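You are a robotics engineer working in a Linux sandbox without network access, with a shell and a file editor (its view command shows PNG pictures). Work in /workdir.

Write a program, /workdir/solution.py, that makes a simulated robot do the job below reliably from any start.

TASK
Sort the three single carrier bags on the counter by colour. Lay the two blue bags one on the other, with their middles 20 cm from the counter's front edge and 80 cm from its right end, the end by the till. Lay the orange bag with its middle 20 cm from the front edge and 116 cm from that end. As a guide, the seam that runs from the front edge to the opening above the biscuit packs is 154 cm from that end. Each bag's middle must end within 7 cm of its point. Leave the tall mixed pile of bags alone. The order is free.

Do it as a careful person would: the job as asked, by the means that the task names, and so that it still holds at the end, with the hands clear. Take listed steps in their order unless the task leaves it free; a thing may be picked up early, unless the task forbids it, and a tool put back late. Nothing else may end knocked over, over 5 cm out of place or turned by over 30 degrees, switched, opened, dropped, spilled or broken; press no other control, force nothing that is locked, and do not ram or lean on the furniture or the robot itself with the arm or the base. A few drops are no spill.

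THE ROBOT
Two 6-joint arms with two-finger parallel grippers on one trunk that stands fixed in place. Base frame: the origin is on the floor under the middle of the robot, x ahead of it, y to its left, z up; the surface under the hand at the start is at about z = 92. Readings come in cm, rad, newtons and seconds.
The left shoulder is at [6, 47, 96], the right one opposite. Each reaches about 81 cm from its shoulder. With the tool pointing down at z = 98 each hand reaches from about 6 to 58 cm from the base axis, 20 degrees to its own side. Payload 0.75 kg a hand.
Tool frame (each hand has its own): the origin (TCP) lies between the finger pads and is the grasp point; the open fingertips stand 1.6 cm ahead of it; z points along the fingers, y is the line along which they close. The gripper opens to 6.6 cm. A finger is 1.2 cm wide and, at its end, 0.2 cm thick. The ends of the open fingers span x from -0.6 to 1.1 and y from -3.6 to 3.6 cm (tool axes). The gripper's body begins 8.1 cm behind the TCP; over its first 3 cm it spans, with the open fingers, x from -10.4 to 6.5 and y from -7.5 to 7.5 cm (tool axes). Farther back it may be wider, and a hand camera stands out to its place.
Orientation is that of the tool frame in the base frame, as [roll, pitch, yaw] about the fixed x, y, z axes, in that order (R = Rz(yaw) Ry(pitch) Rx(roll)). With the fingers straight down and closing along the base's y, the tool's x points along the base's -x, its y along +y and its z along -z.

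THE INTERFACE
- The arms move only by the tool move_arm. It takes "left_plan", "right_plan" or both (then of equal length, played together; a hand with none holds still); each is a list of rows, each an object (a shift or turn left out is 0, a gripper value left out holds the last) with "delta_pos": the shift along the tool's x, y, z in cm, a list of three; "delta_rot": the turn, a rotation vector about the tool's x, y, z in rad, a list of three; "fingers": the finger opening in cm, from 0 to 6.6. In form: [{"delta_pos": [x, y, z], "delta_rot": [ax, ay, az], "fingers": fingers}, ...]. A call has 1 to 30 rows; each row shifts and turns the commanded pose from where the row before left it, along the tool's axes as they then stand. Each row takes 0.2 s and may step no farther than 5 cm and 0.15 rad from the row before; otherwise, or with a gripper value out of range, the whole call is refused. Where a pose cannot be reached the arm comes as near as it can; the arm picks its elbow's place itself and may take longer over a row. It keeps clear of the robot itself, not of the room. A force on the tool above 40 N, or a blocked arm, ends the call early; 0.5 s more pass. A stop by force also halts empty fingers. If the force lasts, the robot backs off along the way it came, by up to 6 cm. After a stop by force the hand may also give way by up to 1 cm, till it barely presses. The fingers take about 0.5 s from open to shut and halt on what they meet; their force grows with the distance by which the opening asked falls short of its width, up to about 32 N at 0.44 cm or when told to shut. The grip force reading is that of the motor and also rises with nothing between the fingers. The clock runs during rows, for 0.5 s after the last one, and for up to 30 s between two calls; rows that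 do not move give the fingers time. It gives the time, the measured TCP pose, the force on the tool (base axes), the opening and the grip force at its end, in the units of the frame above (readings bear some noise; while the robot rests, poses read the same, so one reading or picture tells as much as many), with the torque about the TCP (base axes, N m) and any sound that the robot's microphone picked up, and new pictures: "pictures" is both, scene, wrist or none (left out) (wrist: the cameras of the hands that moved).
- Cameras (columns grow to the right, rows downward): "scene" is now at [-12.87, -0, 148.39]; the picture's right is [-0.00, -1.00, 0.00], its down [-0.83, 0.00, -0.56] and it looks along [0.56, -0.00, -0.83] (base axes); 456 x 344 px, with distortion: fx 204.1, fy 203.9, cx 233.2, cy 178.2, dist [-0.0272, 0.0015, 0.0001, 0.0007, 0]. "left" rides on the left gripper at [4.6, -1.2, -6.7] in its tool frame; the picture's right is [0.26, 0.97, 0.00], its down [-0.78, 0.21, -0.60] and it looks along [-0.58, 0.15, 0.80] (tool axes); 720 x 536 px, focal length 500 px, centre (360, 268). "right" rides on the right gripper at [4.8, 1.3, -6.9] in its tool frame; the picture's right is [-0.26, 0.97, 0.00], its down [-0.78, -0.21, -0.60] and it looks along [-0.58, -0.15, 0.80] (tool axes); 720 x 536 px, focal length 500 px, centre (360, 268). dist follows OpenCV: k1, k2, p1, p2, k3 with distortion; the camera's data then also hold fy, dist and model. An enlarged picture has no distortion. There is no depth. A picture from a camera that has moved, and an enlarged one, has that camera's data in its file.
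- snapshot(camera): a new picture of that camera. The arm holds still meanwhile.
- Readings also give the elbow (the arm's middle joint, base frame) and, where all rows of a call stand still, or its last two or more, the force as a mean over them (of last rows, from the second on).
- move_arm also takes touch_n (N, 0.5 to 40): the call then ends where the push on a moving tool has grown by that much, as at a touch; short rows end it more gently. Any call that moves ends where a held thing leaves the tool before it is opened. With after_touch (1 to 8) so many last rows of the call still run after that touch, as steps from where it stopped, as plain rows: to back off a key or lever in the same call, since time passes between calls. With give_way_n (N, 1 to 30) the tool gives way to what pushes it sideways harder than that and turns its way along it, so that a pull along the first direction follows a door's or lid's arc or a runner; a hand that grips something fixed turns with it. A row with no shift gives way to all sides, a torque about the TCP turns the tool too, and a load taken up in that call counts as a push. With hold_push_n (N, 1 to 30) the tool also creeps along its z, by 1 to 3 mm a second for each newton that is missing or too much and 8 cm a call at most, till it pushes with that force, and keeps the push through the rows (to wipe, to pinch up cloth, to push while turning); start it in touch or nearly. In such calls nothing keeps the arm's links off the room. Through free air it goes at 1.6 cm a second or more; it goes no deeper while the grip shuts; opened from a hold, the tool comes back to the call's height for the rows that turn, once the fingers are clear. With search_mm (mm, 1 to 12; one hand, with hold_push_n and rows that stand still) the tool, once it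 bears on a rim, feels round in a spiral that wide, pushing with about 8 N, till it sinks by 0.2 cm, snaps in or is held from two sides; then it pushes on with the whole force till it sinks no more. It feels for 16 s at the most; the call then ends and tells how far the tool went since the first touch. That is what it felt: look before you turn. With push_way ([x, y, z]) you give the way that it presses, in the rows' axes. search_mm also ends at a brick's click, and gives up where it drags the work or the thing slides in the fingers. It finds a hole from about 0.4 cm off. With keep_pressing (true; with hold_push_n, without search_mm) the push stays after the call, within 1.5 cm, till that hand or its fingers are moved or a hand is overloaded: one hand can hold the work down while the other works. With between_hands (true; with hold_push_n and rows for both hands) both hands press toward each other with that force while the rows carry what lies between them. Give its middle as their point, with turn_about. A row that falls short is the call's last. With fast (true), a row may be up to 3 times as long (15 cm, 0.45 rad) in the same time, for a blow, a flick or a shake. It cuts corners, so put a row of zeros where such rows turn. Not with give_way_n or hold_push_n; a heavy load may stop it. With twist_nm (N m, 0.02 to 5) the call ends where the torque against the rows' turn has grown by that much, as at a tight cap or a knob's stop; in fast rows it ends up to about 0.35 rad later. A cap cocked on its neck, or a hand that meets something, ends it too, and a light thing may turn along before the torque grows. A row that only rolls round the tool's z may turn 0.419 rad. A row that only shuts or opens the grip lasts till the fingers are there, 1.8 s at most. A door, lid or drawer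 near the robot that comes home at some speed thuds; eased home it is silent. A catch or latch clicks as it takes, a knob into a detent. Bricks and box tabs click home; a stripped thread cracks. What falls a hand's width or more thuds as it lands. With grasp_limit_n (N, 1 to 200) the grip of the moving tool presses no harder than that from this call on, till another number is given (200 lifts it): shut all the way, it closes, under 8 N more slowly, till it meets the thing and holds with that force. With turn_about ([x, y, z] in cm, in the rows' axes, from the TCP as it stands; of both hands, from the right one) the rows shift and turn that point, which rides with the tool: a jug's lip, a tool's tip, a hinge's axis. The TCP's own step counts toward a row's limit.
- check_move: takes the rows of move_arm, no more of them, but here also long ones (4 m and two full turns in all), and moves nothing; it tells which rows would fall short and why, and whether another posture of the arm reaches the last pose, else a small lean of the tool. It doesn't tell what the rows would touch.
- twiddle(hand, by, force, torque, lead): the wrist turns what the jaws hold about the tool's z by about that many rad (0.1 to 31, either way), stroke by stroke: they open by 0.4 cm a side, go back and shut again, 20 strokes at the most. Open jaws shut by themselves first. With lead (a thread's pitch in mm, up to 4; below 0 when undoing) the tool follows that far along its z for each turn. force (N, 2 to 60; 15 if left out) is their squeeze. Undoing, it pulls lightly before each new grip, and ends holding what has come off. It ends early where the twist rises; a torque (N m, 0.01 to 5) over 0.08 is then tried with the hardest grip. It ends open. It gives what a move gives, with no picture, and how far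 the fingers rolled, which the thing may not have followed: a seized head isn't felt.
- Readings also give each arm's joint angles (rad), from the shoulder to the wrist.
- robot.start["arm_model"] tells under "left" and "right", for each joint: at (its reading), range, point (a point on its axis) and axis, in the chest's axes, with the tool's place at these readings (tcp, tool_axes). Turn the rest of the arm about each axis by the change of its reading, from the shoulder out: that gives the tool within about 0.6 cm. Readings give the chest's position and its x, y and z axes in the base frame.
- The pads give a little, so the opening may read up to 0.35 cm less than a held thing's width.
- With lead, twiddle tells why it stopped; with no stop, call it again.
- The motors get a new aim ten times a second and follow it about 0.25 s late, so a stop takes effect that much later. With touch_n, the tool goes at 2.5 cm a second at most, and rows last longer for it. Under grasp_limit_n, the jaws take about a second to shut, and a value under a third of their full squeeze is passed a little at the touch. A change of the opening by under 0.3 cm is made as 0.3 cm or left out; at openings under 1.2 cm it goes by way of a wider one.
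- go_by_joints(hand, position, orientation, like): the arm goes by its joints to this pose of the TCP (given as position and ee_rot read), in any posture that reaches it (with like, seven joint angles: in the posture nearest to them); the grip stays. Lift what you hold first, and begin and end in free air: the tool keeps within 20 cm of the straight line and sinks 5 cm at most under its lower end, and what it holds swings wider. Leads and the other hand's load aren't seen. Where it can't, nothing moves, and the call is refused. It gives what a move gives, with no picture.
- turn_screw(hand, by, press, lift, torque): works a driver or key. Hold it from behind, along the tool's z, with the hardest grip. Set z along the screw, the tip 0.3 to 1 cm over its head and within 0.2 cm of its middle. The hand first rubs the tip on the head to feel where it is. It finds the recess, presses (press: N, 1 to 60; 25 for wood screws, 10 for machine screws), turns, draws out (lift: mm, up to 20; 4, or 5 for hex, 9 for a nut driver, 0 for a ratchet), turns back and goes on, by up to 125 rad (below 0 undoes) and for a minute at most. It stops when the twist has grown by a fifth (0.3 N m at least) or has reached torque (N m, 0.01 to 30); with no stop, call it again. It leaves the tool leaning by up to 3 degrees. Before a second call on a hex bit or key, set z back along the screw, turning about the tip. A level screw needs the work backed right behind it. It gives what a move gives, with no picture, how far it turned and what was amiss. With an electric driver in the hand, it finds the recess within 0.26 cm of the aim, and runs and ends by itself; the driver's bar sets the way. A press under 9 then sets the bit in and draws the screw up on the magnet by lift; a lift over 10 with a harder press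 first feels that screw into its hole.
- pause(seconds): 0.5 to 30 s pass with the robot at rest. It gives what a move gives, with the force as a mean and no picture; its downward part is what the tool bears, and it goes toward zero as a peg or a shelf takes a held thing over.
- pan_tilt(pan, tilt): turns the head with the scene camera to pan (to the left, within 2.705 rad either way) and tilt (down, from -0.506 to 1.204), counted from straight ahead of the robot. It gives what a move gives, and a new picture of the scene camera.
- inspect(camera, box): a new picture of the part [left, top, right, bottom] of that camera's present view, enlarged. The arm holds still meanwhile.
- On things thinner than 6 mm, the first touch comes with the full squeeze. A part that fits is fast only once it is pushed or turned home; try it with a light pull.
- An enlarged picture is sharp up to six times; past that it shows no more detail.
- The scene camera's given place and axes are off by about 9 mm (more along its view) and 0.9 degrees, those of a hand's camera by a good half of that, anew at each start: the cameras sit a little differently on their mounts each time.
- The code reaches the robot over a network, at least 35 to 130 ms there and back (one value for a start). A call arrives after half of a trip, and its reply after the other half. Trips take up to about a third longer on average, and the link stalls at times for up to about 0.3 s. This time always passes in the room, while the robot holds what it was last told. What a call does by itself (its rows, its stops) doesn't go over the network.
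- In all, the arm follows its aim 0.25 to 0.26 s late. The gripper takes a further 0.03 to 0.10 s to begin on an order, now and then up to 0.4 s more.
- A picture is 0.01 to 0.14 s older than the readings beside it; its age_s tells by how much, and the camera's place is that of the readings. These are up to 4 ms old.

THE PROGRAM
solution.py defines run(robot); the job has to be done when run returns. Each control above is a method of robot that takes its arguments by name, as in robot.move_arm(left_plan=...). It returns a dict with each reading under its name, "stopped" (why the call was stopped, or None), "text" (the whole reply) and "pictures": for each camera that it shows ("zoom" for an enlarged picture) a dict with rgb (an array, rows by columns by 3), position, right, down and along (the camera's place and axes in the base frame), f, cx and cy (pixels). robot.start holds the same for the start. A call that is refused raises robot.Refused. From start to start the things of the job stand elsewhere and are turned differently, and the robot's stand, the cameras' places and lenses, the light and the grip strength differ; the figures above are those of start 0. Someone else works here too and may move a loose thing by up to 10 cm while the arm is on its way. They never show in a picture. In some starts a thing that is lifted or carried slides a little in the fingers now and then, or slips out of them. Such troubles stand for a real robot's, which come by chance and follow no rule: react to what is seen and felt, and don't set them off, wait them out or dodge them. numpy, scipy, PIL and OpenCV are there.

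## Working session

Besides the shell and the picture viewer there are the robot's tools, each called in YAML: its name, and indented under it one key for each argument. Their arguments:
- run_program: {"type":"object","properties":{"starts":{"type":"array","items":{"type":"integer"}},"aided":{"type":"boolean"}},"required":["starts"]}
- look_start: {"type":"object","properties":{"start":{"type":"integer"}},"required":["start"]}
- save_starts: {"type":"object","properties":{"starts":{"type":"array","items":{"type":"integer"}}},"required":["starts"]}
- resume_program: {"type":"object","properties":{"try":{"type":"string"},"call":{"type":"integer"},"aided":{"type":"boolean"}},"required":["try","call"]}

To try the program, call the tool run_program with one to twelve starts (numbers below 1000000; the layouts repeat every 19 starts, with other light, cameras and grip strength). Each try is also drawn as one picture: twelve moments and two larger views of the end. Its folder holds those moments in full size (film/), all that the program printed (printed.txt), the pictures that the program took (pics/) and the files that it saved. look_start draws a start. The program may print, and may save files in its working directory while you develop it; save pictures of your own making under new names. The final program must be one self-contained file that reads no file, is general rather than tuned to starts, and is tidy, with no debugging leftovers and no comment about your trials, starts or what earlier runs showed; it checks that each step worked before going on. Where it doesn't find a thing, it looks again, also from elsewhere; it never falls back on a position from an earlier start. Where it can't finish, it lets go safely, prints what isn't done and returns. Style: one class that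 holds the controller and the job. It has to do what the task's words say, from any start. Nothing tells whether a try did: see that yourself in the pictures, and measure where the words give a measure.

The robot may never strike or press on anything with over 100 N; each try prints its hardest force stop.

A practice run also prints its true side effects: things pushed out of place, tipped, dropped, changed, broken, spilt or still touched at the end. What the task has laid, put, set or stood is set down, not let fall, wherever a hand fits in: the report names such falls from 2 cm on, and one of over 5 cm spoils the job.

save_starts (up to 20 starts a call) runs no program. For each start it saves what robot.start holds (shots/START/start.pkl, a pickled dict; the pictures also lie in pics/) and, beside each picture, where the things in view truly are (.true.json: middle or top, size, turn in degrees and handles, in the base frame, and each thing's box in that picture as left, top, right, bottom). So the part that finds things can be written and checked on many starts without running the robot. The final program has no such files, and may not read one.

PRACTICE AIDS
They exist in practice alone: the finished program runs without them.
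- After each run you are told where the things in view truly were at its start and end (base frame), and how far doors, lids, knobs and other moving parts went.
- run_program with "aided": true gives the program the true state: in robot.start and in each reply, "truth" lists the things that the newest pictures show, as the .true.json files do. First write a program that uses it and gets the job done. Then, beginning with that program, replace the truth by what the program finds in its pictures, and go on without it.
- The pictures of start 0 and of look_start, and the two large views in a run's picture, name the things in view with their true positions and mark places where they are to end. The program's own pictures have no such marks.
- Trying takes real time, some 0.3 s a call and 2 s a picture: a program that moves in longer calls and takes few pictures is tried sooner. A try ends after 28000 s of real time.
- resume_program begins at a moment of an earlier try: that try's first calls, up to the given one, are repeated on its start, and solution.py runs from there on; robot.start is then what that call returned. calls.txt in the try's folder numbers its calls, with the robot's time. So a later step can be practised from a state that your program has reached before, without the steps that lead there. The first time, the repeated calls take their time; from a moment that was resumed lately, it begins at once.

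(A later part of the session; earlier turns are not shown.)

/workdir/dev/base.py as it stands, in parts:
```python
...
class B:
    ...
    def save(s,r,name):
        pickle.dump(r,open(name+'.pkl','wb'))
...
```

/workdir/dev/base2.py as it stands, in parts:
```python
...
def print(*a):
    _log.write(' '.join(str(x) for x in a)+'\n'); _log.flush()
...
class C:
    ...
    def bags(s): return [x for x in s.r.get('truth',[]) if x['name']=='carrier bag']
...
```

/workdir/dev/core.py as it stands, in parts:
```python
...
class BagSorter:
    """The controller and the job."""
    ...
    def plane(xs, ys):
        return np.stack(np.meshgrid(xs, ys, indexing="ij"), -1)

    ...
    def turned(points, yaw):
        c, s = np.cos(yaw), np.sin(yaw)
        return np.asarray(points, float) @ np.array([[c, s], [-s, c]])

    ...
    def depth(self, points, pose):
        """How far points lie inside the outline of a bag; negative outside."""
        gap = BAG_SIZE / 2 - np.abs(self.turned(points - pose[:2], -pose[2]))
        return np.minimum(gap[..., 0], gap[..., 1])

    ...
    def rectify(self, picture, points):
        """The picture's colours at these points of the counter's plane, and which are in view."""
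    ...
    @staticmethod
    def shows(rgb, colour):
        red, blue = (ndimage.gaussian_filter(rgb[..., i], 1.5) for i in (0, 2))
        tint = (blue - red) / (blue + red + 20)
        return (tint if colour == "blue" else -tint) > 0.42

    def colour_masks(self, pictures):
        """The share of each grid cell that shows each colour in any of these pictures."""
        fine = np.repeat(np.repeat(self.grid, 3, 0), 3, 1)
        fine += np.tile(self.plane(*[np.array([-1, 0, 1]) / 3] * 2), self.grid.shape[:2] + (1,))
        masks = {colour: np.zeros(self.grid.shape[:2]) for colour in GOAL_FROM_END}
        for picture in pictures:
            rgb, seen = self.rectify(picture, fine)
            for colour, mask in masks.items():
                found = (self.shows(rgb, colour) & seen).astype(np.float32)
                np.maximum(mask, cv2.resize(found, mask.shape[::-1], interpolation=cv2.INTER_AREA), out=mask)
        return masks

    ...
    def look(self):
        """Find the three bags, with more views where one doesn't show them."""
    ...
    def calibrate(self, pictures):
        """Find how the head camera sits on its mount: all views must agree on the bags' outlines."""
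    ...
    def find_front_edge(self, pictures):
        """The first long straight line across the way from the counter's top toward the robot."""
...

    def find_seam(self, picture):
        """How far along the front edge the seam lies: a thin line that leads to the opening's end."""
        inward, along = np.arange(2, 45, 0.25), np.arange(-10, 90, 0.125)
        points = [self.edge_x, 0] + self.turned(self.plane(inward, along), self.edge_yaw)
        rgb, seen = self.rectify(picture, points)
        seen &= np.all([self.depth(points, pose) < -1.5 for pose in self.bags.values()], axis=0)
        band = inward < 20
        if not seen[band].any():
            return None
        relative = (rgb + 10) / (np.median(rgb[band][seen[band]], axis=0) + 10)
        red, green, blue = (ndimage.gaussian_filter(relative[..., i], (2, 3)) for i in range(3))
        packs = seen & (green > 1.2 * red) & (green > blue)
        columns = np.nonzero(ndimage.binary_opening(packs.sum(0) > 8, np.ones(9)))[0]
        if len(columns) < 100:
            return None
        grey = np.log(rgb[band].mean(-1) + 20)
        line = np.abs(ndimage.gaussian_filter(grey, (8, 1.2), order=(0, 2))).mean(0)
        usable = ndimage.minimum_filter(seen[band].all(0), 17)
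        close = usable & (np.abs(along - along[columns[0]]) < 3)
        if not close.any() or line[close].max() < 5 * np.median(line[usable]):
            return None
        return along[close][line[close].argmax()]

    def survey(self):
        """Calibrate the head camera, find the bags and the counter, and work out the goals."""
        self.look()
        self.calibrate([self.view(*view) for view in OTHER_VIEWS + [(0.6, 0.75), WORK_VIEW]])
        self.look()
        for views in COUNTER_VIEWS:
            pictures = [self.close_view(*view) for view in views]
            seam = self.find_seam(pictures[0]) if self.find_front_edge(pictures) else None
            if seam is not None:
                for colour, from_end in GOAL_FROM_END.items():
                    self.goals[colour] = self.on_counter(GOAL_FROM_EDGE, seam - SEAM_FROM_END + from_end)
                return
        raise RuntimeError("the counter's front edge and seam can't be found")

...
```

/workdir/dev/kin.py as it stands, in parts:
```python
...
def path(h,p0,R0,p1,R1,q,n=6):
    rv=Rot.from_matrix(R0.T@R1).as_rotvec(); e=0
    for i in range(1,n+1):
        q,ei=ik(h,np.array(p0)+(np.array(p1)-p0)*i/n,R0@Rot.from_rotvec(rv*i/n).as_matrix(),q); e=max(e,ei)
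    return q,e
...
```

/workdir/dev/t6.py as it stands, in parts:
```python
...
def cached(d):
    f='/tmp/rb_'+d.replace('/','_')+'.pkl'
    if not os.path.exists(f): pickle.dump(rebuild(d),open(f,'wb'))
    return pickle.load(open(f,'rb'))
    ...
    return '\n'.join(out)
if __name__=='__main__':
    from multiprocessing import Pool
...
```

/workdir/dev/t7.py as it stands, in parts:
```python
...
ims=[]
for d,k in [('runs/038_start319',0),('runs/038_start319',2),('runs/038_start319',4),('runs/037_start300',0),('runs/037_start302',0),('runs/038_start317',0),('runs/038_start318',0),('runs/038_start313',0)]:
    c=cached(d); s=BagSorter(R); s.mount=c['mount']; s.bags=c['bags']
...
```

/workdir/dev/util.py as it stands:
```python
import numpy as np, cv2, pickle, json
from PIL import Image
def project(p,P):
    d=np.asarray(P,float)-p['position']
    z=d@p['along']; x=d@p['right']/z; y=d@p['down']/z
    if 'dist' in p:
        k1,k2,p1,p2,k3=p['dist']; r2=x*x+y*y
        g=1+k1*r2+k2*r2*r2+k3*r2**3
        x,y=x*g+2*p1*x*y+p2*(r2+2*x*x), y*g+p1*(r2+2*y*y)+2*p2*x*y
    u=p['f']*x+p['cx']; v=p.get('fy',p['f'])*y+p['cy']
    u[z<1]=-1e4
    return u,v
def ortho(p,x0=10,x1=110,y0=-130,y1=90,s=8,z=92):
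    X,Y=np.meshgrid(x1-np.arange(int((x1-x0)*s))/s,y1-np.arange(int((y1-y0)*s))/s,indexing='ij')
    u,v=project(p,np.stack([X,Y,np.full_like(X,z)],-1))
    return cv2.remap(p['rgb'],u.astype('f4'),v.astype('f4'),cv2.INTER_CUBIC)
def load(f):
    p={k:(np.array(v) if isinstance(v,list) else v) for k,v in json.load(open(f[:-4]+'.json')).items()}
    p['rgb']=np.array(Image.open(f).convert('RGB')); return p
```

View /tmp/o.png

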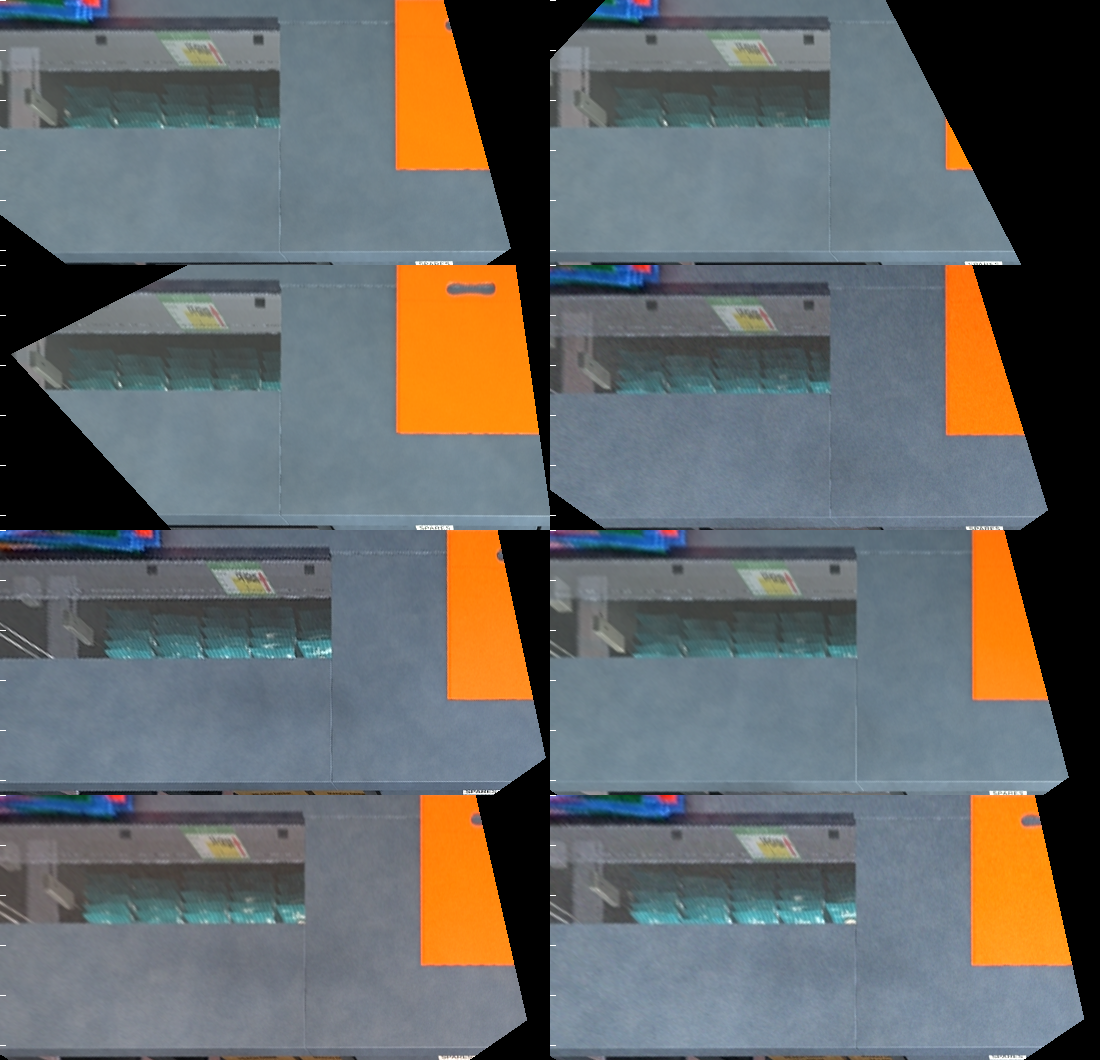

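```bash
cd /workdir; cp dev/core.py dev/core_v1.py; python - <<'EOF'
s=open('dev/core.py').read()
a=s.index('    def find_seam(self, picture):')
b=s.index('    def survey(self):')
new='''    def find_seam(self, picture):
        """How far along the front edge the seam lies.

        It is a thin line from the edge inward. Farther in, the opening lies to its left and plain
        counter to its right.
        """
        inward, along = np.arange(2, 45, 0.25), np.arange(-10, 90, 0.125)
        points = [self.edge_x, 0] + self.turned(self.plane(inward, along), self.edge_yaw)
        rgb, seen = self.rectify(picture, points)
        seen &= np.all([self.depth(points, pose) < -1.5 for pose in self.bags.values()], axis=0)
        shade, front = np.log(rgb + 20), inward < 20
        usable = ndimage.minimum_filter(seen[front].all(0), 17)
        if not usable.any():
            return None
        line = usable * np.abs(ndimage.gaussian_filter(shade[front].mean(-1), (8, 1.2), order=(0, 2))).mean(0)
        peaks, _ = find_peaks(line, height=5 * np.median(line[usable]), distance=8)
        for peak in sorted(peaks, key=lambda i: -line[i]):
            counter = np.median(shade[front, peak - 8:peak + 9], axis=(0, 1))
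            unlike = np.abs(ndimage.gaussian_filter(shade - counter, (2, 4, 0))).mean(-1)
            left, right = (unlike[seen & ~front[:, None] & (np.abs(along - along[peak] - side) < 2)]
                           for side in (3, -3))
            if left.size and right.size and left.mean() > 2 * right.mean():
                return along[peak]
        return None

'''
open('dev/core.py','w').write(s[:a]+new+s[b:])
EOF
cat > dev/t8.py <<'EOF'
import sys; sys.path.insert(0,'dev')
from t6 import *
def diag2(self,picture):
        inward, along = np.arange(2, 45, 0.25), np.arange(-10, 90, 0.125)
        points = [self.edge_x, 0] + self.turned(self.plane(inward, along), self.edge_yaw)
        rgb, seen = self.rectify(picture, points)
        seen &= np.all([self.depth(points, pose) < -1.5 for pose in self.bags.values()], axis=0)
        shade, front = np.log(rgb + 20), inward < 20
        usable = ndimage.minimum_filter(seen[front].all(0), 17)
        line = usable * np.abs(ndimage.gaussian_filter(shade[front].mean(-1), (8, 1.2), order=(0, 2))).mean(0)
        peaks, _ = find_peaks(line, height=5 * np.median(line[usable]), distance=8)
        o=[]
        for peak in sorted(peaks, key=lambda i: -line[i]):
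            counter = np.median(shade[front, peak - 8:peak + 9], axis=(0, 1))
            unlike = np.abs(ndimage.gaussian_filter(shade - counter, (2, 4, 0))).mean(-1)
            left, right = (unlike[seen & ~front[:, None] & (np.abs(along - along[peak] - side) < 2)]
                           for side in (3, -3))
            o.append(f'{along[peak]:.1f} x{line[peak]/np.median(line[usable]):.0f} L{left.mean():.3f} R{right.mean():.3f} ={left.mean()/right.mean():.1f}')
        return o
def one(d):
    try: c=cached(d)
    except Exception as e: return d+' skip '+repr(e)[:40]
    s=BagSorter(R); s.mount=c['mount']; s.bags=c['bags']; out=[]
    for k in range(0,len(c['zs']),2):
        P=[load(f) for f in c['zs'][k:k+2]]
        ok=s.find_front_edge(P)
        out.append(f"{d[5:]} {s.edge_x} "+(f'{diag2(s,P[0])} -> {s.find_seam(P[0])}' if ok else 'NO EDGE'))
    return '\n'.join(out)
if __name__=='__main__':
    from multiprocessing import Pool
    with Pool(2) as p:
        for o in p.imap(one,sys.argv[1:]): print(o)
EOF
ls -d runs/* | tr '\n' ' ' | sed 's/runs\///g'; echo; OMP_NUM_THREADS=1 python dev/t8.py runs/037_start3* runs/038_start3*
```

```text
002_start1 003_start0 004_start0 005_start0 006_start0 006_start4 007_start4 008_start4 009_start0 009_start4 010_start0 010_start4 011_start0 011_start4 012_start0 013_start0 014_start0 015_start0 016_start1 016_start12 016_start15 016_start17 016_start5 016_start7 017_start0 018_start0 018_start1 018_start5 019_start0 020_start0 021_start11 021_start2 021_start4 022_start100 022_start101 022_start102 022_start103 022_start104 022_start105 022_start106 022_start107 025_start100 025_start108 025_start109 025_start110 025_start111 025_start112 025_start113 025_start114 025_start115 025_start116 025_start117 025_start118 027_start115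 027_start12 027_start218 028_start115 028_start12 029_start115 029_start12 030_start115 030_start12 030_start218 031_start115 032_start115 033_start12 034_start115 034_start12 035_start115 035_start120 035_start121 035_start122 035_start123 035_start124 035_start125 035_start126 035_start127 035_start128 036_start130 036_start131 036_start132 036_start133 036_start134 036_start135 036_start136 036_start137 037_start300 037_start301 037_start302 037_start303 037_start304 037_start305 037_start306 037_start307 037_start308 037_start309 037_start310 037_start311 038_start312 038_start313 038_start314 038_start315 038_start316 038_start317 038_start318 038_start319 038_start320 038_start321 038_start322 038_start323 
037_start300 28.375 ['44.1 x26 L0.205 R0.039 =5.2'] -> 44.125
037_start301 23.5 ['39.1 x53 L0.201 R0.063 =3.2'] -> 39.125
037_start302 23.25 ['33.6 x61 L0.206 R0.015 =14.0'] -> 33.625
037_start303 23.375 ['39.0 x83 L0.214 R0.049 =4.4'] -> 39.0
037_start304 23.125 ['43.8 x43 L0.220 R0.018 =12.2'] -> 43.75
037_start305 23.125 ['38.9 x92 L0.206 R0.077 =2.7'] -> 38.875
037_start306 23.25 ['39.0 x107 L0.211 R0.035 =6.1'] -> 39.0
037_start307 23.375 ['39.1 x82 L0.208 R0.055 =3.8'] -> 39.125
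037_start308 23.375 ['34.0 x47 L0.213 R0.030 =7.2'] -> 34.0
037_start309 23.625 ['34.0 x61 L0.247 R0.037 =6.8'] -> 34.0
037_start310 23.0 ['38.8 x42 L0.215 R0.017 =12.9'] -> 38.75
037_start311 23.25 ['44.0 x86 L0.198 R0.037 =5.4'] -> 44.0
038_start312 23.0 ['33.9 x43 L0.233 R0.019 =12.5'] -> 33.875
038_start313 23.25 ['39.0 x27 L0.207 R0.033 =6.3'] -> 39.0
038_start314 23.125 ['38.9 x78 L0.233 R0.018 =12.9'] -> 38.875
038_start315 28.75 ['39.2 x118 L0.265 R0.038 =6.9'] -> 39.25
038_start316 28.375 ['38.8 x74 L0.251 R0.026 =9.5'] -> 38.75
038_start317 28.375 ['38.9 x85 L0.217 R0.055 =3.9'] -> 38.875
038_start318 23.625 ['39.2 x33 L0.205 R0.031 =6.7'] -> 39.25
038_start319 28.25 ['44.2 x88 L0.216 R0.015 =14.5'] -> 44.25
038_start319 28.25 ['44.2 x81 L0.219 R0.015 =14.6'] -> 44.25
038_start319 28.125 ['44.1 x86 L0.211 R0.014 =14.8'] -> 44.125
038_start320 23.25 ['39.0 x50 L0.203 R0.043 =4.7'] -> 39.0
038_start321 23.375 ['34.1 x68 L0.218 R0.051 =4.3'] -> 34.125
038_start322 23.125 ['39.2 x47 L0.218 R0.013 =16.8'] -> 39.25
038_start323 23.125 ['44.0 x119 L0.212 R0.046 =4.6'] -> 44.0
```

```bash
cd /workdir; python - <<'EOF'
s=open('dev/core.py').read()
old=s[s.index("            counter = np.median(shade[front, peak"):s.index("                return along[peak]")]
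new='''            left, right = (smooth[seen & ~front[:, None] & (np.abs(along - along[peak] - side) < 2)]
                           for side in (3, -3))
            if left.size and right.size and left.std(0).mean() > 2.5 * right.std(0).mean():
'''
s=s.replace(old,new)
s=s.replace("        for peak in sorted(peaks, key=lambda i: -line[i]):","        smooth = ndimage.gaussian_filter(shade, (2, 4, 0))\n        for peak in sorted(peaks, key=lambda i: -line[i]):")
open('dev/core.py','w').write(s)
t=open('dev/t8.py').read()
t=t.replace("unlike = np.abs(ndimage.gaussian_filter(shade - counter, (2, 4, 0))).mean(-1)","unlike = ndimage.gaussian_filter(shade, (2, 4, 0))")
t=t.replace("L{left.mean():.3f} R{right.mean():.3f} ={left.mean()/right.mean():.1f}","L{left.std(0).mean():.3f} R{right.std(0).mean():.3f} ={left.std(0).mean()/right.std(0).mean():.1f}")
open('dev/t8.py','w').write(t)
EOF
OMP_NUM_THREADS=1 python dev/t8.py runs/037_start3* runs/038_start3* runs/022_start10* runs/025_start1* runs/035_start12* runs/036_start13*
```

```text
037_start300 28.375 ['44.1 x26 L0.185 R0.030 =6.3'] -> 44.125
037_start301 23.5 ['39.1 x53 L0.203 R0.022 =9.3'] -> 39.125
037_start302 23.25 ['33.6 x61 L0.207 R0.015 =13.8'] -> 33.625
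037_start303 23.375 ['39.0 x83 L0.213 R0.013 =16.3'] -> 39.0
037_start304 23.125 ['43.8 x43 L0.218 R0.018 =12.0'] -> 43.75
037_start305 23.125 ['38.9 x92 L0.208 R0.022 =9.4'] -> 38.875
037_start306 23.25 ['39.0 x107 L0.219 R0.018 =12.2'] -> 39.0
037_start307 23.375 ['39.1 x82 L0.190 R0.023 =8.2'] -> 39.125
037_start308 23.375 ['34.0 x47 L0.202 R0.019 =10.9'] -> 34.0
037_start309 23.625 ['34.0 x61 L0.232 R0.022 =10.7'] -> 34.0
037_start310 23.0 ['38.8 x42 L0.233 R0.017 =14.1'] -> 38.75
037_start311 23.25 ['44.0 x86 L0.212 R0.023 =9.4'] -> 44.0
038_start312 23.0 ['33.9 x43 L0.245 R0.019 =13.0'] -> 33.875
038_start313 23.25 ['39.0 x27 L0.206 R0.014 =15.0'] -> 39.0
038_start314 23.125 ['38.9 x78 L0.225 R0.016 =13.8'] -> 38.875
038_start315 28.75 ['39.2 x118 L0.235 R0.027 =8.7'] -> 39.25
038_start316 28.375 ['38.8 x74 L0.213 R0.029 =7.3'] -> 38.75
038_start317 28.375 ['38.9 x85 L0.211 R0.027 =7.7'] -> 38.875
038_start318 23.625 ['39.2 x33 L0.198 R0.014 =13.7'] -> 39.25
038_start319 28.25 ['44.2 x88 L0.223 R0.018 =12.6'] -> 44.25
038_start319 28.25 ['44.2 x81 L0.224 R0.018 =12.6'] -> 44.25
038_start319 28.125 ['44.1 x86 L0.221 R0.017 =12.9'] -> 44.125
038_start320 23.25 ['39.0 x50 L0.205 R0.023 =8.9'] -> 39.0
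038_start321 23.375 ['34.1 x68 L0.241 R0.021 =11.3'] -> 34.125
038_start322 23.125 ['39.2 x47 L0.247 R0.015 =16.2'] -> 39.25
038_start323 23.125 ['44.0 x119 L0.188 R0.018 =10.5'] -> 44.0
runs/022_start100 skip StopIteration()
022_start101 23.375 ['39.2 x31 L0.196 R0.017 =11.7'] -> 39.25
022_start102 23.5 ['44.0 x59 L0.189 R0.013 =14.2'] -> 44.0
022_start103 23.25 ['33.6 x58 L0.215 R0.016 =13.5'] -> 33.625
022_start104 23.125 ['39.1 x88 L0.217 R0.016 =13.7'] -> 39.125
022_start105 23.25 ['38.8 x31 L0.220 R0.019 =11.3'] -> 38.75
022_start106 28.25 ['38.8 x28 L0.199 R0.024 =8.3'] -> 38.75
022_start107 28.375 ['38.8 x46 L0.191 R0.027 =7.1'] -> 38.75
025_start100 23.375 ['34.4 x51 L0.208 R0.018 =11.5'] -> 34.375
025_start108 28.5 ['38.9 x44 L0.216 R0.028 =7.6'] -> 38.875
025_start109 23.375 ['39.0 x93 L0.208 R0.016 =12.8'] -> 39.0
025_start110 28.25 ['44.1 x36 L0.234 R0.019 =12.4'] -> 44.125
025_start111 23.375 ['38.9 x47 L0.229 R0.017 =13.6'] -> 38.875
025_start112 23.125 ['34.0 x85 L0.254 R0.018 =14.1'] -> 34.0
025_start113 23.375 ['38.9 x37 L0.229 R0.013 =18.2'] -> 38.875
025_start114 22.875 ['44.0 x31 L0.187 R0.022 =8.3'] -> 44.0
runs/025_start115 skip StopIteration()
025_start116 23.25 ['39.0 x91 L0.203 R0.019 =10.5'] -> 39.0
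025_start117 23.25 ['39.2 x77 L0.246 R0.018 =13.3'] -> 39.25
025_start118 23.25 ['33.8 x64 L0.254 R0.013 =19.3'] -> 33.75
035_start120 22.875 ['38.5 x69 L0.204 R0.016 =13.1'] -> 38.5
035_start121 23.0 ['43.6 x66 L0.203 R0.017 =11.9'] -> 43.625
035_start122 23.125 ['33.8 x47 L0.247 R0.018 =13.4'] -> 33.75
035_start123 23.125 ['38.9 x37 L0.213 R0.019 =11.4'] -> 38.875
035_start124 23.25 ['38.9 x97 L0.219 R0.018 =12.1'] -> 38.875
035_start125 28.5 ['39.2 x81 L0.222 R0.017 =13.0'] -> 39.25
035_start126 27.875 ['39.0 x41 L0.241 R0.025 =9.5'] -> 39.0
035_start127 28.375 ['38.9 x53 L0.214 R0.024 =9.0'] -> 38.875
035_start128 23.375 ['39.2 x40 L0.219 R0.017 =12.6'] -> 39.25
036_start130 23.625 ['38.9 x16 L0.227 R0.019 =11.9'] -> 38.875
036_start131 23.625 ['34.0 x93 L0.239 R0.020 =12.1'] -> 34.0
036_start132 23.25 ['39.1 x34 L0.213 R0.019 =11.3'] -> 39.125
036_start133 23.375 ['43.9 x23 L0.204 R0.021 =9.9'] -> 43.875
036_start134 23.625 ['39.2 x47 L0.215 R0.017 =12.4'] -> 39.25
036_start135 23.25 ['38.9 x49 L0.196 R0.019 =10.1'] -> 38.875
036_start136 23.375 ['39.0 x160 L0.238 R0.013 =17.7'] -> 39.0
036_start137 23.25 ['34.1 x78 L0.232 R0.024 =9.6'] -> 34.125
```

```bash
cd /workdir; cp dev/core.py solution.py; cat > dev/t9.py <<'EOF'
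import sys; sys.path.insert(0,'dev')
from t6 import *
def one(d):
    try: c=cached(d)
    except Exception as e: return None
    s=BagSorter(R); s.mount=c['mount']; s.bags=c['bags']
    fs=sorted(glob.glob(d+'/pics/*_scene.png'))[1:]
    p=load(fs[6])
    pts=s.plane(np.arange(25,95,1/3),np.arange(-110,40,1/3))
    rgb,seen=s.rectify(p,pts)
    red, blue = (ndimage.gaussian_filter(rgb[..., i], 1.5) for i in (0, 2))
    tint=(blue-red)/(blue+red+20)
    dep={k:s.depth(pts,v) for k,v in s.bags.items()}
    o=np.percentile(-tint[dep['orange']>2],8); b=np.percentile(tint[(dep['lower']>2)|(dep['upper']>2)],8)
    bare=seen&np.all([v<-3 for v in dep.values()],0)&(pts[...,0]>32)&(pts[...,0]<65)&(pts[...,1]>-90)&(pts[...,1]<30)
    # front edge margin
    P=[load(f) for f in c['zs'][:2]]
    import core
    got={}
    fp=core.find_peaks
    def spy(x,height=None,**k):
        r=fp(x,height=height,**k); i=r[0][-1]
        got['m']=x[i]/height; got['after']=x[i+12:].max()/height if len(x)>i+12 else 0
        return r
    core.find_peaks=spy; s.find_front_edge(P); core.find_peaks=fp
    return d[5:],o,b,np.percentile(tint[bare],99),np.percentile(-tint[bare],99),got['m'],got['after'],np.median(rgb[bare])
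if __name__=='__main__':
    from multiprocessing import Pool
    with Pool(2) as p: r=[x for x in p.map(one,sys.argv[1:]) if x]
    A=np.array([x[1:] for x in r])
    for k,n in enumerate(['orange tint','blue tint','counter blue','counter orange','edge/thr','beyond edge/thr','counter grey']):
        i=np.argsort(A[:,k]); print(n,[(r[j][0][-3:],round(A[j,k],2)) for j in i[:3]],round(np.median(A[:,k]),2),[(r[j][0][-3:],round(A[j,k],2)) for j in i[-3:]])
EOF
OMP_NUM_THREADS=1 python dev/t9.py runs/037_start3* runs/038_start3* runs/022_start10* runs/025_start1* runs/035_start12* runs/036_start13* | sed 's/np.float64//g'
```

```text
orange tint [('315', (0.5)), ('134', (0.51)), ('309', (0.53))] 0.76 [('135', (0.82)), ('117', (0.82)), ('104', (0.83))]
blue tint [('134', (0.55)), ('100', (0.56)), ('318', (0.57))] 0.61 [('105', (0.64)), ('323', (0.64)), ('316', (0.65))]
counter blue [('100', (0.05)), ('318', (0.07)), ('117', (0.08))] 0.13 [('123', (0.18)), ('316', (0.18)), ('105', (0.18))]
counter orange [('105', (-0.15)), ('316', (-0.15)), ('309', (-0.14))] -0.1 [('117', (-0.04)), ('318', (-0.04)), ('100', (-0.02))]
edge/thr [('105', (2.19)), ('130', (2.22)), ('316', (2.36))] 5.78 [('112', (18.44)), ('121', (20.63)), ('314', (22.43))]
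beyond edge/thr [('317', (0.29)), ('128', (0.29)), ('108', (0.29))] 0.34 [('314', (0.39)), ('303', (0.4)), ('309', (0.51))]
counter grey [('311', (66.62)), ('133', (71.3)), ('135', (72.66))] 91.06 [('112', (114.38)), ('315', (114.54)), ('134', (118.16))]
```

save_starts:
  starts: [500,501,502,503,504,505,506,507,508,509,510,511,512,513,514,515,516,517,518,519]

```text
shots/500: start.pkl, pics/000_scene.true.json, pics/000_right.true.json, pics/000_left.true.json
shots/501: start.pkl, pics/000_scene.true.json, pics/000_right.true.json, pics/000_left.true.json
shots/502: start.pkl, pics/000_scene.true.json, pics/000_right.true.json, pics/000_left.true.json
shots/503: start.pkl, pics/000_scene.true.json, pics/000_right.true.json, pics/000_left.true.json
shots/504: start.pkl, pics/000_scene.true.json, pics/000_right.true.json, pics/000_left.true.json
shots/505: start.pkl, pics/000_scene.true.json, pics/000_right.true.json, pics/000_left.true.json
shots/506: start.pkl, pics/000_scene.true.json, pics/000_right.true.json, pics/000_left.true.json
shots/507: start.pkl, pics/000_scene.true.json, pics/000_right.true.json, pics/000_left.true.json
shots/508: start.pkl, pics/000_scene.true.json, pics/000_right.true.json, pics/000_left.true.json
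shots/509: start.pkl, pics/000_scene.true.json, pics/000_right.true.json, pics/000_left.true.json
shots/510: start.pkl, pics/000_scene.true.json, pics/000_right.true.json, pics/000_left.true.json
shots/511: start.pkl, pics/000_scene.true.json, pics/000_right.true.json, pics/000_left.true.json
shots/512: start.pkl, pics/000_scene.true.json, pics/000_right.true.json, pics/000_left.true.json
shots/513: start.pkl, pics/000_scene.true.json, pics/000_right.true.json, pics/000_left.true.json
shots/514: start.pkl, pics/000_scene.true.json, pics/000_right.true.json, pics/000_left.true.json
shots/515: start.pkl, pics/000_scene.true.json, pics/000_right.true.json, pics/000_left.true.json
shots/516: start.pkl, pics/000_scene.true.json, pics/000_right.true.json, pics/000_left.true.json
shots/517: start.pkl, pics/000_scene.true.json, pics/000_right.true.json, pics/000_left.true.json
shots/518: start.pkl, pics/000_scene.true.json, pics/000_right.true.json, pics/000_left.true.json
shots/519: start.pkl, pics/000_scene.true.json, pics/000_right.true.json, pics/000_left.true.json
```

save_starts:
  starts: [520,521,522,523,524,525,526,527,528,529,530,531,532,533,534,535,536,537,538,539]

```text
shots/520: start.pkl, pics/000_scene.true.json, pics/000_right.true.json, pics/000_left.true.json
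shots/521: start.pkl, pics/000_scene.true.json, pics/000_right.true.json, pics/000_left.true.json
shots/522: start.pkl, pics/000_scene.true.json, pics/000_right.true.json, pics/000_left.true.json
shots/523: start.pkl, pics/000_scene.true.json, pics/000_right.true.json, pics/000_left.true.json
shots/524: start.pkl, pics/000_scene.true.json, pics/000_right.true.json, pics/000_left.true.json
shots/525: start.pkl, pics/000_scene.true.json, pics/000_right.true.json, pics/000_left.true.json
shots/526: start.pkl, pics/000_scene.true.json, pics/000_right.true.json, pics/000_left.true.json
shots/527: start.pkl, pics/000_scene.true.json, pics/000_right.true.json, pics/000_left.true.json
shots/528: start.pkl, pics/000_scene.true.json, pics/000_right.true.json, pics/000_left.true.json
shots/529: start.pkl, pics/000_scene.true.json, pics/000_right.true.json, pics/000_left.true.json
shots/530: start.pkl, pics/000_scene.true.json, pics/000_right.true.json, pics/000_left.true.json
shots/531: start.pkl, pics/000_scene.true.json, pics/000_right.true.json, pics/000_left.true.json
shots/532: start.pkl, pics/000_scene.true.json, pics/000_right.true.json, pics/000_left.true.json
shots/533: start.pkl, pics/000_scene.true.json, pics/000_right.true.json, pics/000_left.true.json
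shots/534: start.pkl, pics/000_scene.true.json, pics/000_right.true.json, pics/000_left.true.json
shots/535: start.pkl, pics/000_scene.true.json, pics/000_right.true.json, pics/000_left.true.json
shots/536: start.pkl, pics/000_scene.true.json, pics/000_right.true.json, pics/000_left.true.json
shots/537: start.pkl, pics/000_scene.true.json, pics/000_right.true.json, pics/000_left.true.json
shots/538: start.pkl, pics/000_scene.true.json, pics/000_right.true.json, pics/000_left.true.json
shots/539: start.pkl, pics/000_scene.true.json, pics/000_right.true.json, pics/000_left.true.json
```

save_starts:
  starts: [540,541,542,543,544,545,546,547,548,549,550,551,552,553,554,555,556,557,558,559]

```text
shots/540: start.pkl, pics/000_scene.true.json, pics/000_right.true.json, pics/000_left.true.json
shots/541: start.pkl, pics/000_scene.true.json, pics/000_right.true.json, pics/000_left.true.json
shots/542: start.pkl, pics/000_scene.true.json, pics/000_right.true.json, pics/000_left.true.json
shots/543: start.pkl, pics/000_scene.true.json, pics/000_right.true.json, pics/000_left.true.json
shots/544: start.pkl, pics/000_scene.true.json, pics/000_right.true.json, pics/000_left.true.json
shots/545: start.pkl, pics/000_scene.true.json, pics/000_right.true.json, pics/000_left.true.json
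shots/546: start.pkl, pics/000_scene.true.json, pics/000_right.true.json, pics/000_left.true.json
shots/547: start.pkl, pics/000_scene.true.json, pics/000_right.true.json, pics/000_left.true.json
shots/548: start.pkl, pics/000_scene.true.json, pics/000_right.true.json, pics/000_left.true.json
shots/549: start.pkl, pics/000_scene.true.json, pics/000_right.true.json, pics/000_left.true.json
shots/550: start.pkl, pics/000_scene.true.json, pics/000_right.true.json, pics/000_left.true.json
shots/551: start.pkl, pics/000_scene.true.json, pics/000_right.true.json, pics/000_left.true.json
shots/552: start.pkl, pics/000_scene.true.json, pics/000_right.true.json, pics/000_left.true.json
shots/553: start.pkl, pics/000_scene.true.json, pics/000_right.true.json, pics/000_left.true.json
shots/554: start.pkl, pics/000_scene.true.json, pics/000_right.true.json, pics/000_left.true.json
shots/555: start.pkl, pics/000_scene.true.json, pics/000_right.true.json, pics/000_left.true.json
shots/556: start.pkl, pics/000_scene.true.json, pics/000_right.true.json, pics/000_left.true.json
shots/557: start.pkl, pics/000_scene.true.json, pics/000_right.true.json, pics/000_left.true.json
shots/558: start.pkl, pics/000_scene.true.json, pics/000_right.true.json, pics/000_left.true.json
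shots/559: start.pkl, pics/000_scene.true.json, pics/000_right.true.json, pics/000_left.true.json
```

```bash
cd /workdir; head -c 900 shots/500/pics/000_scene.true.json; echo; cat > dev/t10.py <<'EOF'
import sys,glob,json; sys.path.insert(0,'dev')
from core import *
from util import load
class R: start={}
rows=[]
for f in sorted(glob.glob('shots/*/pics/000_scene.png')+glob.glob('runs/03[78]*/pics/000_scene.png')):
    p=load(f); s=BagSorter(R)
    pts=s.plane(np.arange(30,85,1/3),np.arange(-100,30,1/3))
    rgb,seen=s.rectify(p,pts)
    red, blue = (ndimage.gaussian_filter(rgb[..., i], 1.5) for i in (0, 2))
    tint=(blue-red)/(blue+red+20)
    r=[]
    for sg,th in ((-1,0.15),(1,0.33)):
        m=ndimage.binary_erosion(seen&(sg*tint>th),iterations=5)
        r+=list(np.percentile(sg*tint[m],[5,50])) if m.any() else [np.nan]*2
    rows.append((f.split('/')[1][-3:],*r,np.median(tint[seen&(np.abs(tint)<0.3)])))
A=np.array([x[1:] for x in rows]); print(len(A))
for k,n in enumerate(['or5','or50','bl5','bl50','counter']):
    i=np.argsort(A[:,k]); print(n,[(rows[j][0],float(round(A[j,k],2))) for j in i[:7]],round(np.nanmedian(A[:,k]),2),[(rows[j][0],float(round(A[j,k],2))) for j in i[-3:]])
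EOF
python dev/t10.py
```

```text
{"time_s": 0.0, "things": [{"name": "carrier bag", "centre": [58.0, 1.0, 92.1], "corners": [[73.4, -13.8, 92.1], [73.4, 15.7, 92.1], [39.4, 15.7, 92.1], [39.4, -13.8, 92.1]], "top_z": 92.1, "own_corners": [[39.4, 15.7, 92.1], [39.4, -13.8, 92.1], [73.4, -13.8, 92.1], [73.4, 15.7, 92.1]], "lies_open": 1.0, "box": [159, 113, 242, 176]}, {"name": "packing counter", "top": [64.0, -37.5, 92.0], "size": [151.0, 80.0], "yaw": -90.0}, {"name": "carrier bag", "centre": [60.0, -34.0, 92.1], "corners": [[75.6, -48.5, 92.1], [75.1, -19.0, 92.1], [41.1, -19.6, 92.1], [41.6, -49.1, 92.1]], "top_z": 92.1, "own_corners": [[41.1, -19.6, 92.1], [41.6, -49.1, 92.1], [75.6, -48.5, 92.1], [75.1, -19.0, 92.1]], "lies_open": 1.0, "box": [238, 108, 330, 161]}, {"name": "carrier bag", "centre": [43.0, -69.0, 92.1], "corners": [[58.8, -83.3, 92.1], [58.0, -53.8, 92.1], [24.0, -54.8, 92.1], [24.8, -84.3, 92.1]], "
144
or5 [('516', 0.28), ('512', 0.28), ('0', 0.28), ('2', 0.33), ('307', 0.34), ('509', 0.34), ('204', 0.35)] 0.52 [('312', 0.72), ('210', 0.75), ('540', 0.75)]
or50 [('12', 0.53), ('220', 0.56), ('509', 0.57), ('315', 0.6), ('208', 0.61), ('309', 0.61), ('16', 0.62)] 0.81 [('514', 0.88), ('236', 0.88), ('237', 0.89)]
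bl5 [('15', 0.52), ('13', 0.52), ('221', 0.53), ('12', 0.54), ('207', 0.55), ('318', 0.55), ('506', 0.56)] 0.59 [('508', 0.63), ('230', 0.63), ('210', 0.63)]
bl50 [('208', 0.59), ('220', 0.59), ('217', 0.6), ('548', 0.6), ('318', 0.6), ('502', 0.6), ('514', 0.6)] 0.63 [('216', 0.67), ('503', 0.67), ('549', 0.68)]
counter [('311', 0.0), ('2', 0.01), ('15', 0.02), ('230', 0.03), ('7', 0.03), ('318', 0.04), ('528', 0.04)] 0.11 [('503', 0.16), ('531', 0.17), ('549', 0.18)]
```

```bash
cd /workdir; cp dev/core.py dev/core_v2.py; python - <<'EOF'
s=open('dev/core.py').read()
old=s[s.index("    def shows(rgb, colour):"):s.index("    def colour_masks(self, pictures):")]
new='''    def shows(rgb, colour):
        """Where a picture shows a colour. The bar is lower where glare has paled it."""
        red, blue = (ndimage.gaussian_filter(rgb[..., i], 1.5) for i in (0, 2))
        tint = (blue - red if colour == "blue" else red - blue) / (blue + red + 20)
        return tint > np.clip(0.75 * ndimage.maximum_filter(tint, 15), 0.3, 0.42)

'''
open('dev/core.py','w').write(s.replace(old,new))
EOF
cat > dev/t11.py <<'EOF'
import sys; sys.path.insert(0,'dev')
from t6 import *
import core_v2
def one(d):
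    c=cached(d); fs=sorted(glob.glob(d+'/pics/*_scene.png'))[1:]
    a=BagSorter(R); b=core_v2.BagSorter(R); a.mount=b.mount=c['mount']
    worst={'orange':0,'blue':0}
    for f in fs[6::3]:
        p=load(f); ma,mb=a.colour_masks([p]),b.colour_masks([p])
        for k in worst: worst[k]=max(worst[k],float(np.abs(ma[k]-mb[k]).sum()))
    # paled pictures: whole survey
    res=[]
    for cls in (core_v2.BagSorter,BagSorter):
        it=iter(fs)
        def view(*_):
            p=load(next(it)); p['rgb']=(p['rgb']*0.85+0.15*255).astype('u1'); return p
        s=cls(R); s.view=view
        try:
            s.look(); s.calibrate([s.view() for _ in range(5)]); s.look()
            res.append(round(max(np.linalg.norm(s.bags[k][:2]-c['bags'][k][:2]) for k in s.bags),1))
        except (RuntimeError,StopIteration): res.append('fail')
    return d[-3:],{k:round(v) for k,v in worst.items()},[str(r) for r in res]
if __name__=='__main__':
    from multiprocessing import Pool
    with Pool(2) as p:
        for r in p.imap(one,sys.argv[1:]): print(r)
EOF
OMP_NUM_THREADS=1 python dev/t11.py runs/037_start3* runs/038_start31[2-8] runs/036_start134
```

```text
('300', {'orange': 7, 'blue': 2}, ['2.7', '1.5'])
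('301', {'orange': 26, 'blue': 3}, ['fail', '1.5'])
('302', {'orange': 21, 'blue': 3}, ['3.1', '2.0'])
('303', {'orange': 7, 'blue': 0}, ['2.4', '1.3'])
('304', {'orange': 9, 'blue': 1}, ['2.6', '1.4'])
('305', {'orange': 18, 'blue': 1}, ['3.8', '1.9'])
('306', {'orange': 10, 'blue': 3}, ['2.3', '1.2'])
('307', {'orange': 5, 'blue': 0}, ['2.2', '1.3'])
('308', {'orange': 8, 'blue': 0}, ['2.4', '1.5'])
('309', {'orange': 24, 'blue': 5}, ['3.5', '1.5'])
('310', {'orange': 8, 'blue': 1}, ['2.6', '1.5'])
('311', {'orange': 12, 'blue': 0}, ['fail', '1.7'])
('312', {'orange': 8, 'blue': 5}, ['2.6', '1.6'])
('313', {'orange': 19, 'blue': 1}, ['2.7', '1.8'])
('314', {'orange': 7, 'blue': 3}, ['2.7', '1.4'])
('315', {'orange': 28, 'blue': 0}, ['3.8', '1.3'])
('316', {'orange': 8, 'blue': 3}, ['2.5', '1.6'])
('317', {'orange': 15, 'blue': 1}, ['3.3', '1.8'])
('318', {'orange': 51, 'blue': 1}, ['fail', '1.5'])
('134', {'orange': 25, 'blue': 13}, ['3.5', '0.6'])
```

```bash
cd /workdir; cat > dev/t12.py <<'EOF'
import sys; sys.path.insert(0,'dev')
from t6 import *
import core_v2
from PIL import Image
ims=[]
for d in ['runs/038_start318','runs/038_start315','runs/037_start301','runs/037_start309']:
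    c=cached(d); fs=sorted(glob.glob(d+'/pics/*_scene.png'))[1:]
    a=BagSorter(R); b=core_v2.BagSorter(R); a.mount=b.mount=c['mount']
    best=(0,)
    for f in fs[6::3]:
        p=load(f); ma,mb=a.colour_masks([p]),b.colour_masks([p])
        df=np.abs(ma['orange']-mb['orange'])
        if df.sum()>best[0]: best=(df.sum(),p,df)
    _,p,df=best
    rgb,seen=a.rectify(p,a.plane(np.arange(0,100,1/3),np.arange(-130,60,1/3))); rgb[~seen]=0
    m=np.repeat(np.repeat(df,3,0),3,1)[...,None]
    ims.append((rgb*(1-m)+m*[0,255,0])[::-1,::-1].astype('u1'))
Image.fromarray(np.vstack([np.hstack(ims[:2]),np.hstack(ims[2:])])).save('/tmp/o.png')
EOF
python dev/t12.py
```

```text
(no output)
```

View /tmp/o.png

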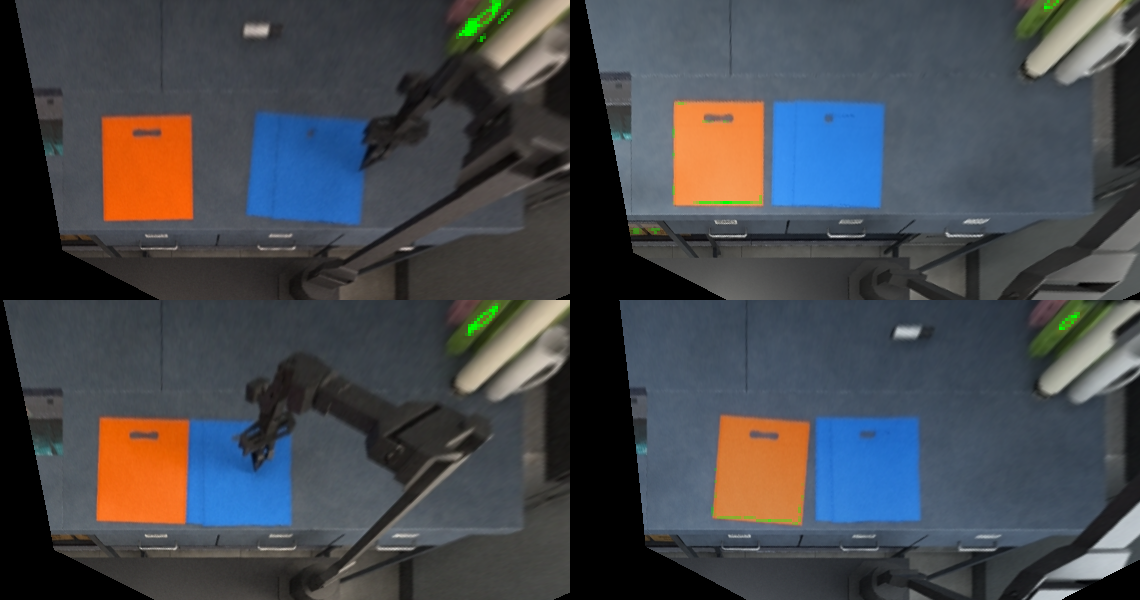

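```bash
cd /workdir; cp dev/core.py solution.py; python -m pyflakes solution.py 2>/dev/null; OMP_NUM_THREADS=1 python dev/t8.py runs/038_start319; cat dev/meas.py
```

```text
038_start319 28.25 ['44.2 x88 L0.223 R0.018 =12.6'] -> 44.25
038_start319 28.25 ['44.2 x81 L0.224 R0.018 =12.6'] -> 44.25
038_start319 28.125 ['44.1 x86 L0.221 R0.017 =12.9'] -> 44.125
import numpy as np,sys
# rows: start, counter x, counter y, orange xy, lower xy, upper xy
for r in np.loadtxt(sys.stdin,ndmin=2):
    blue=np.array([r[1]-21,r[2]+3.5]); orange=blue+[0,36]
    print(int(r[0]),'orange %.1f lower %.1f upper %.1f  offset %.1f'%(np.linalg.norm(r[3:5]-orange),np.linalg.norm(r[5:7]-blue),np.linalg.norm(r[7:9]-blue),np.linalg.norm(r[7:9]-r[5:7])))
```

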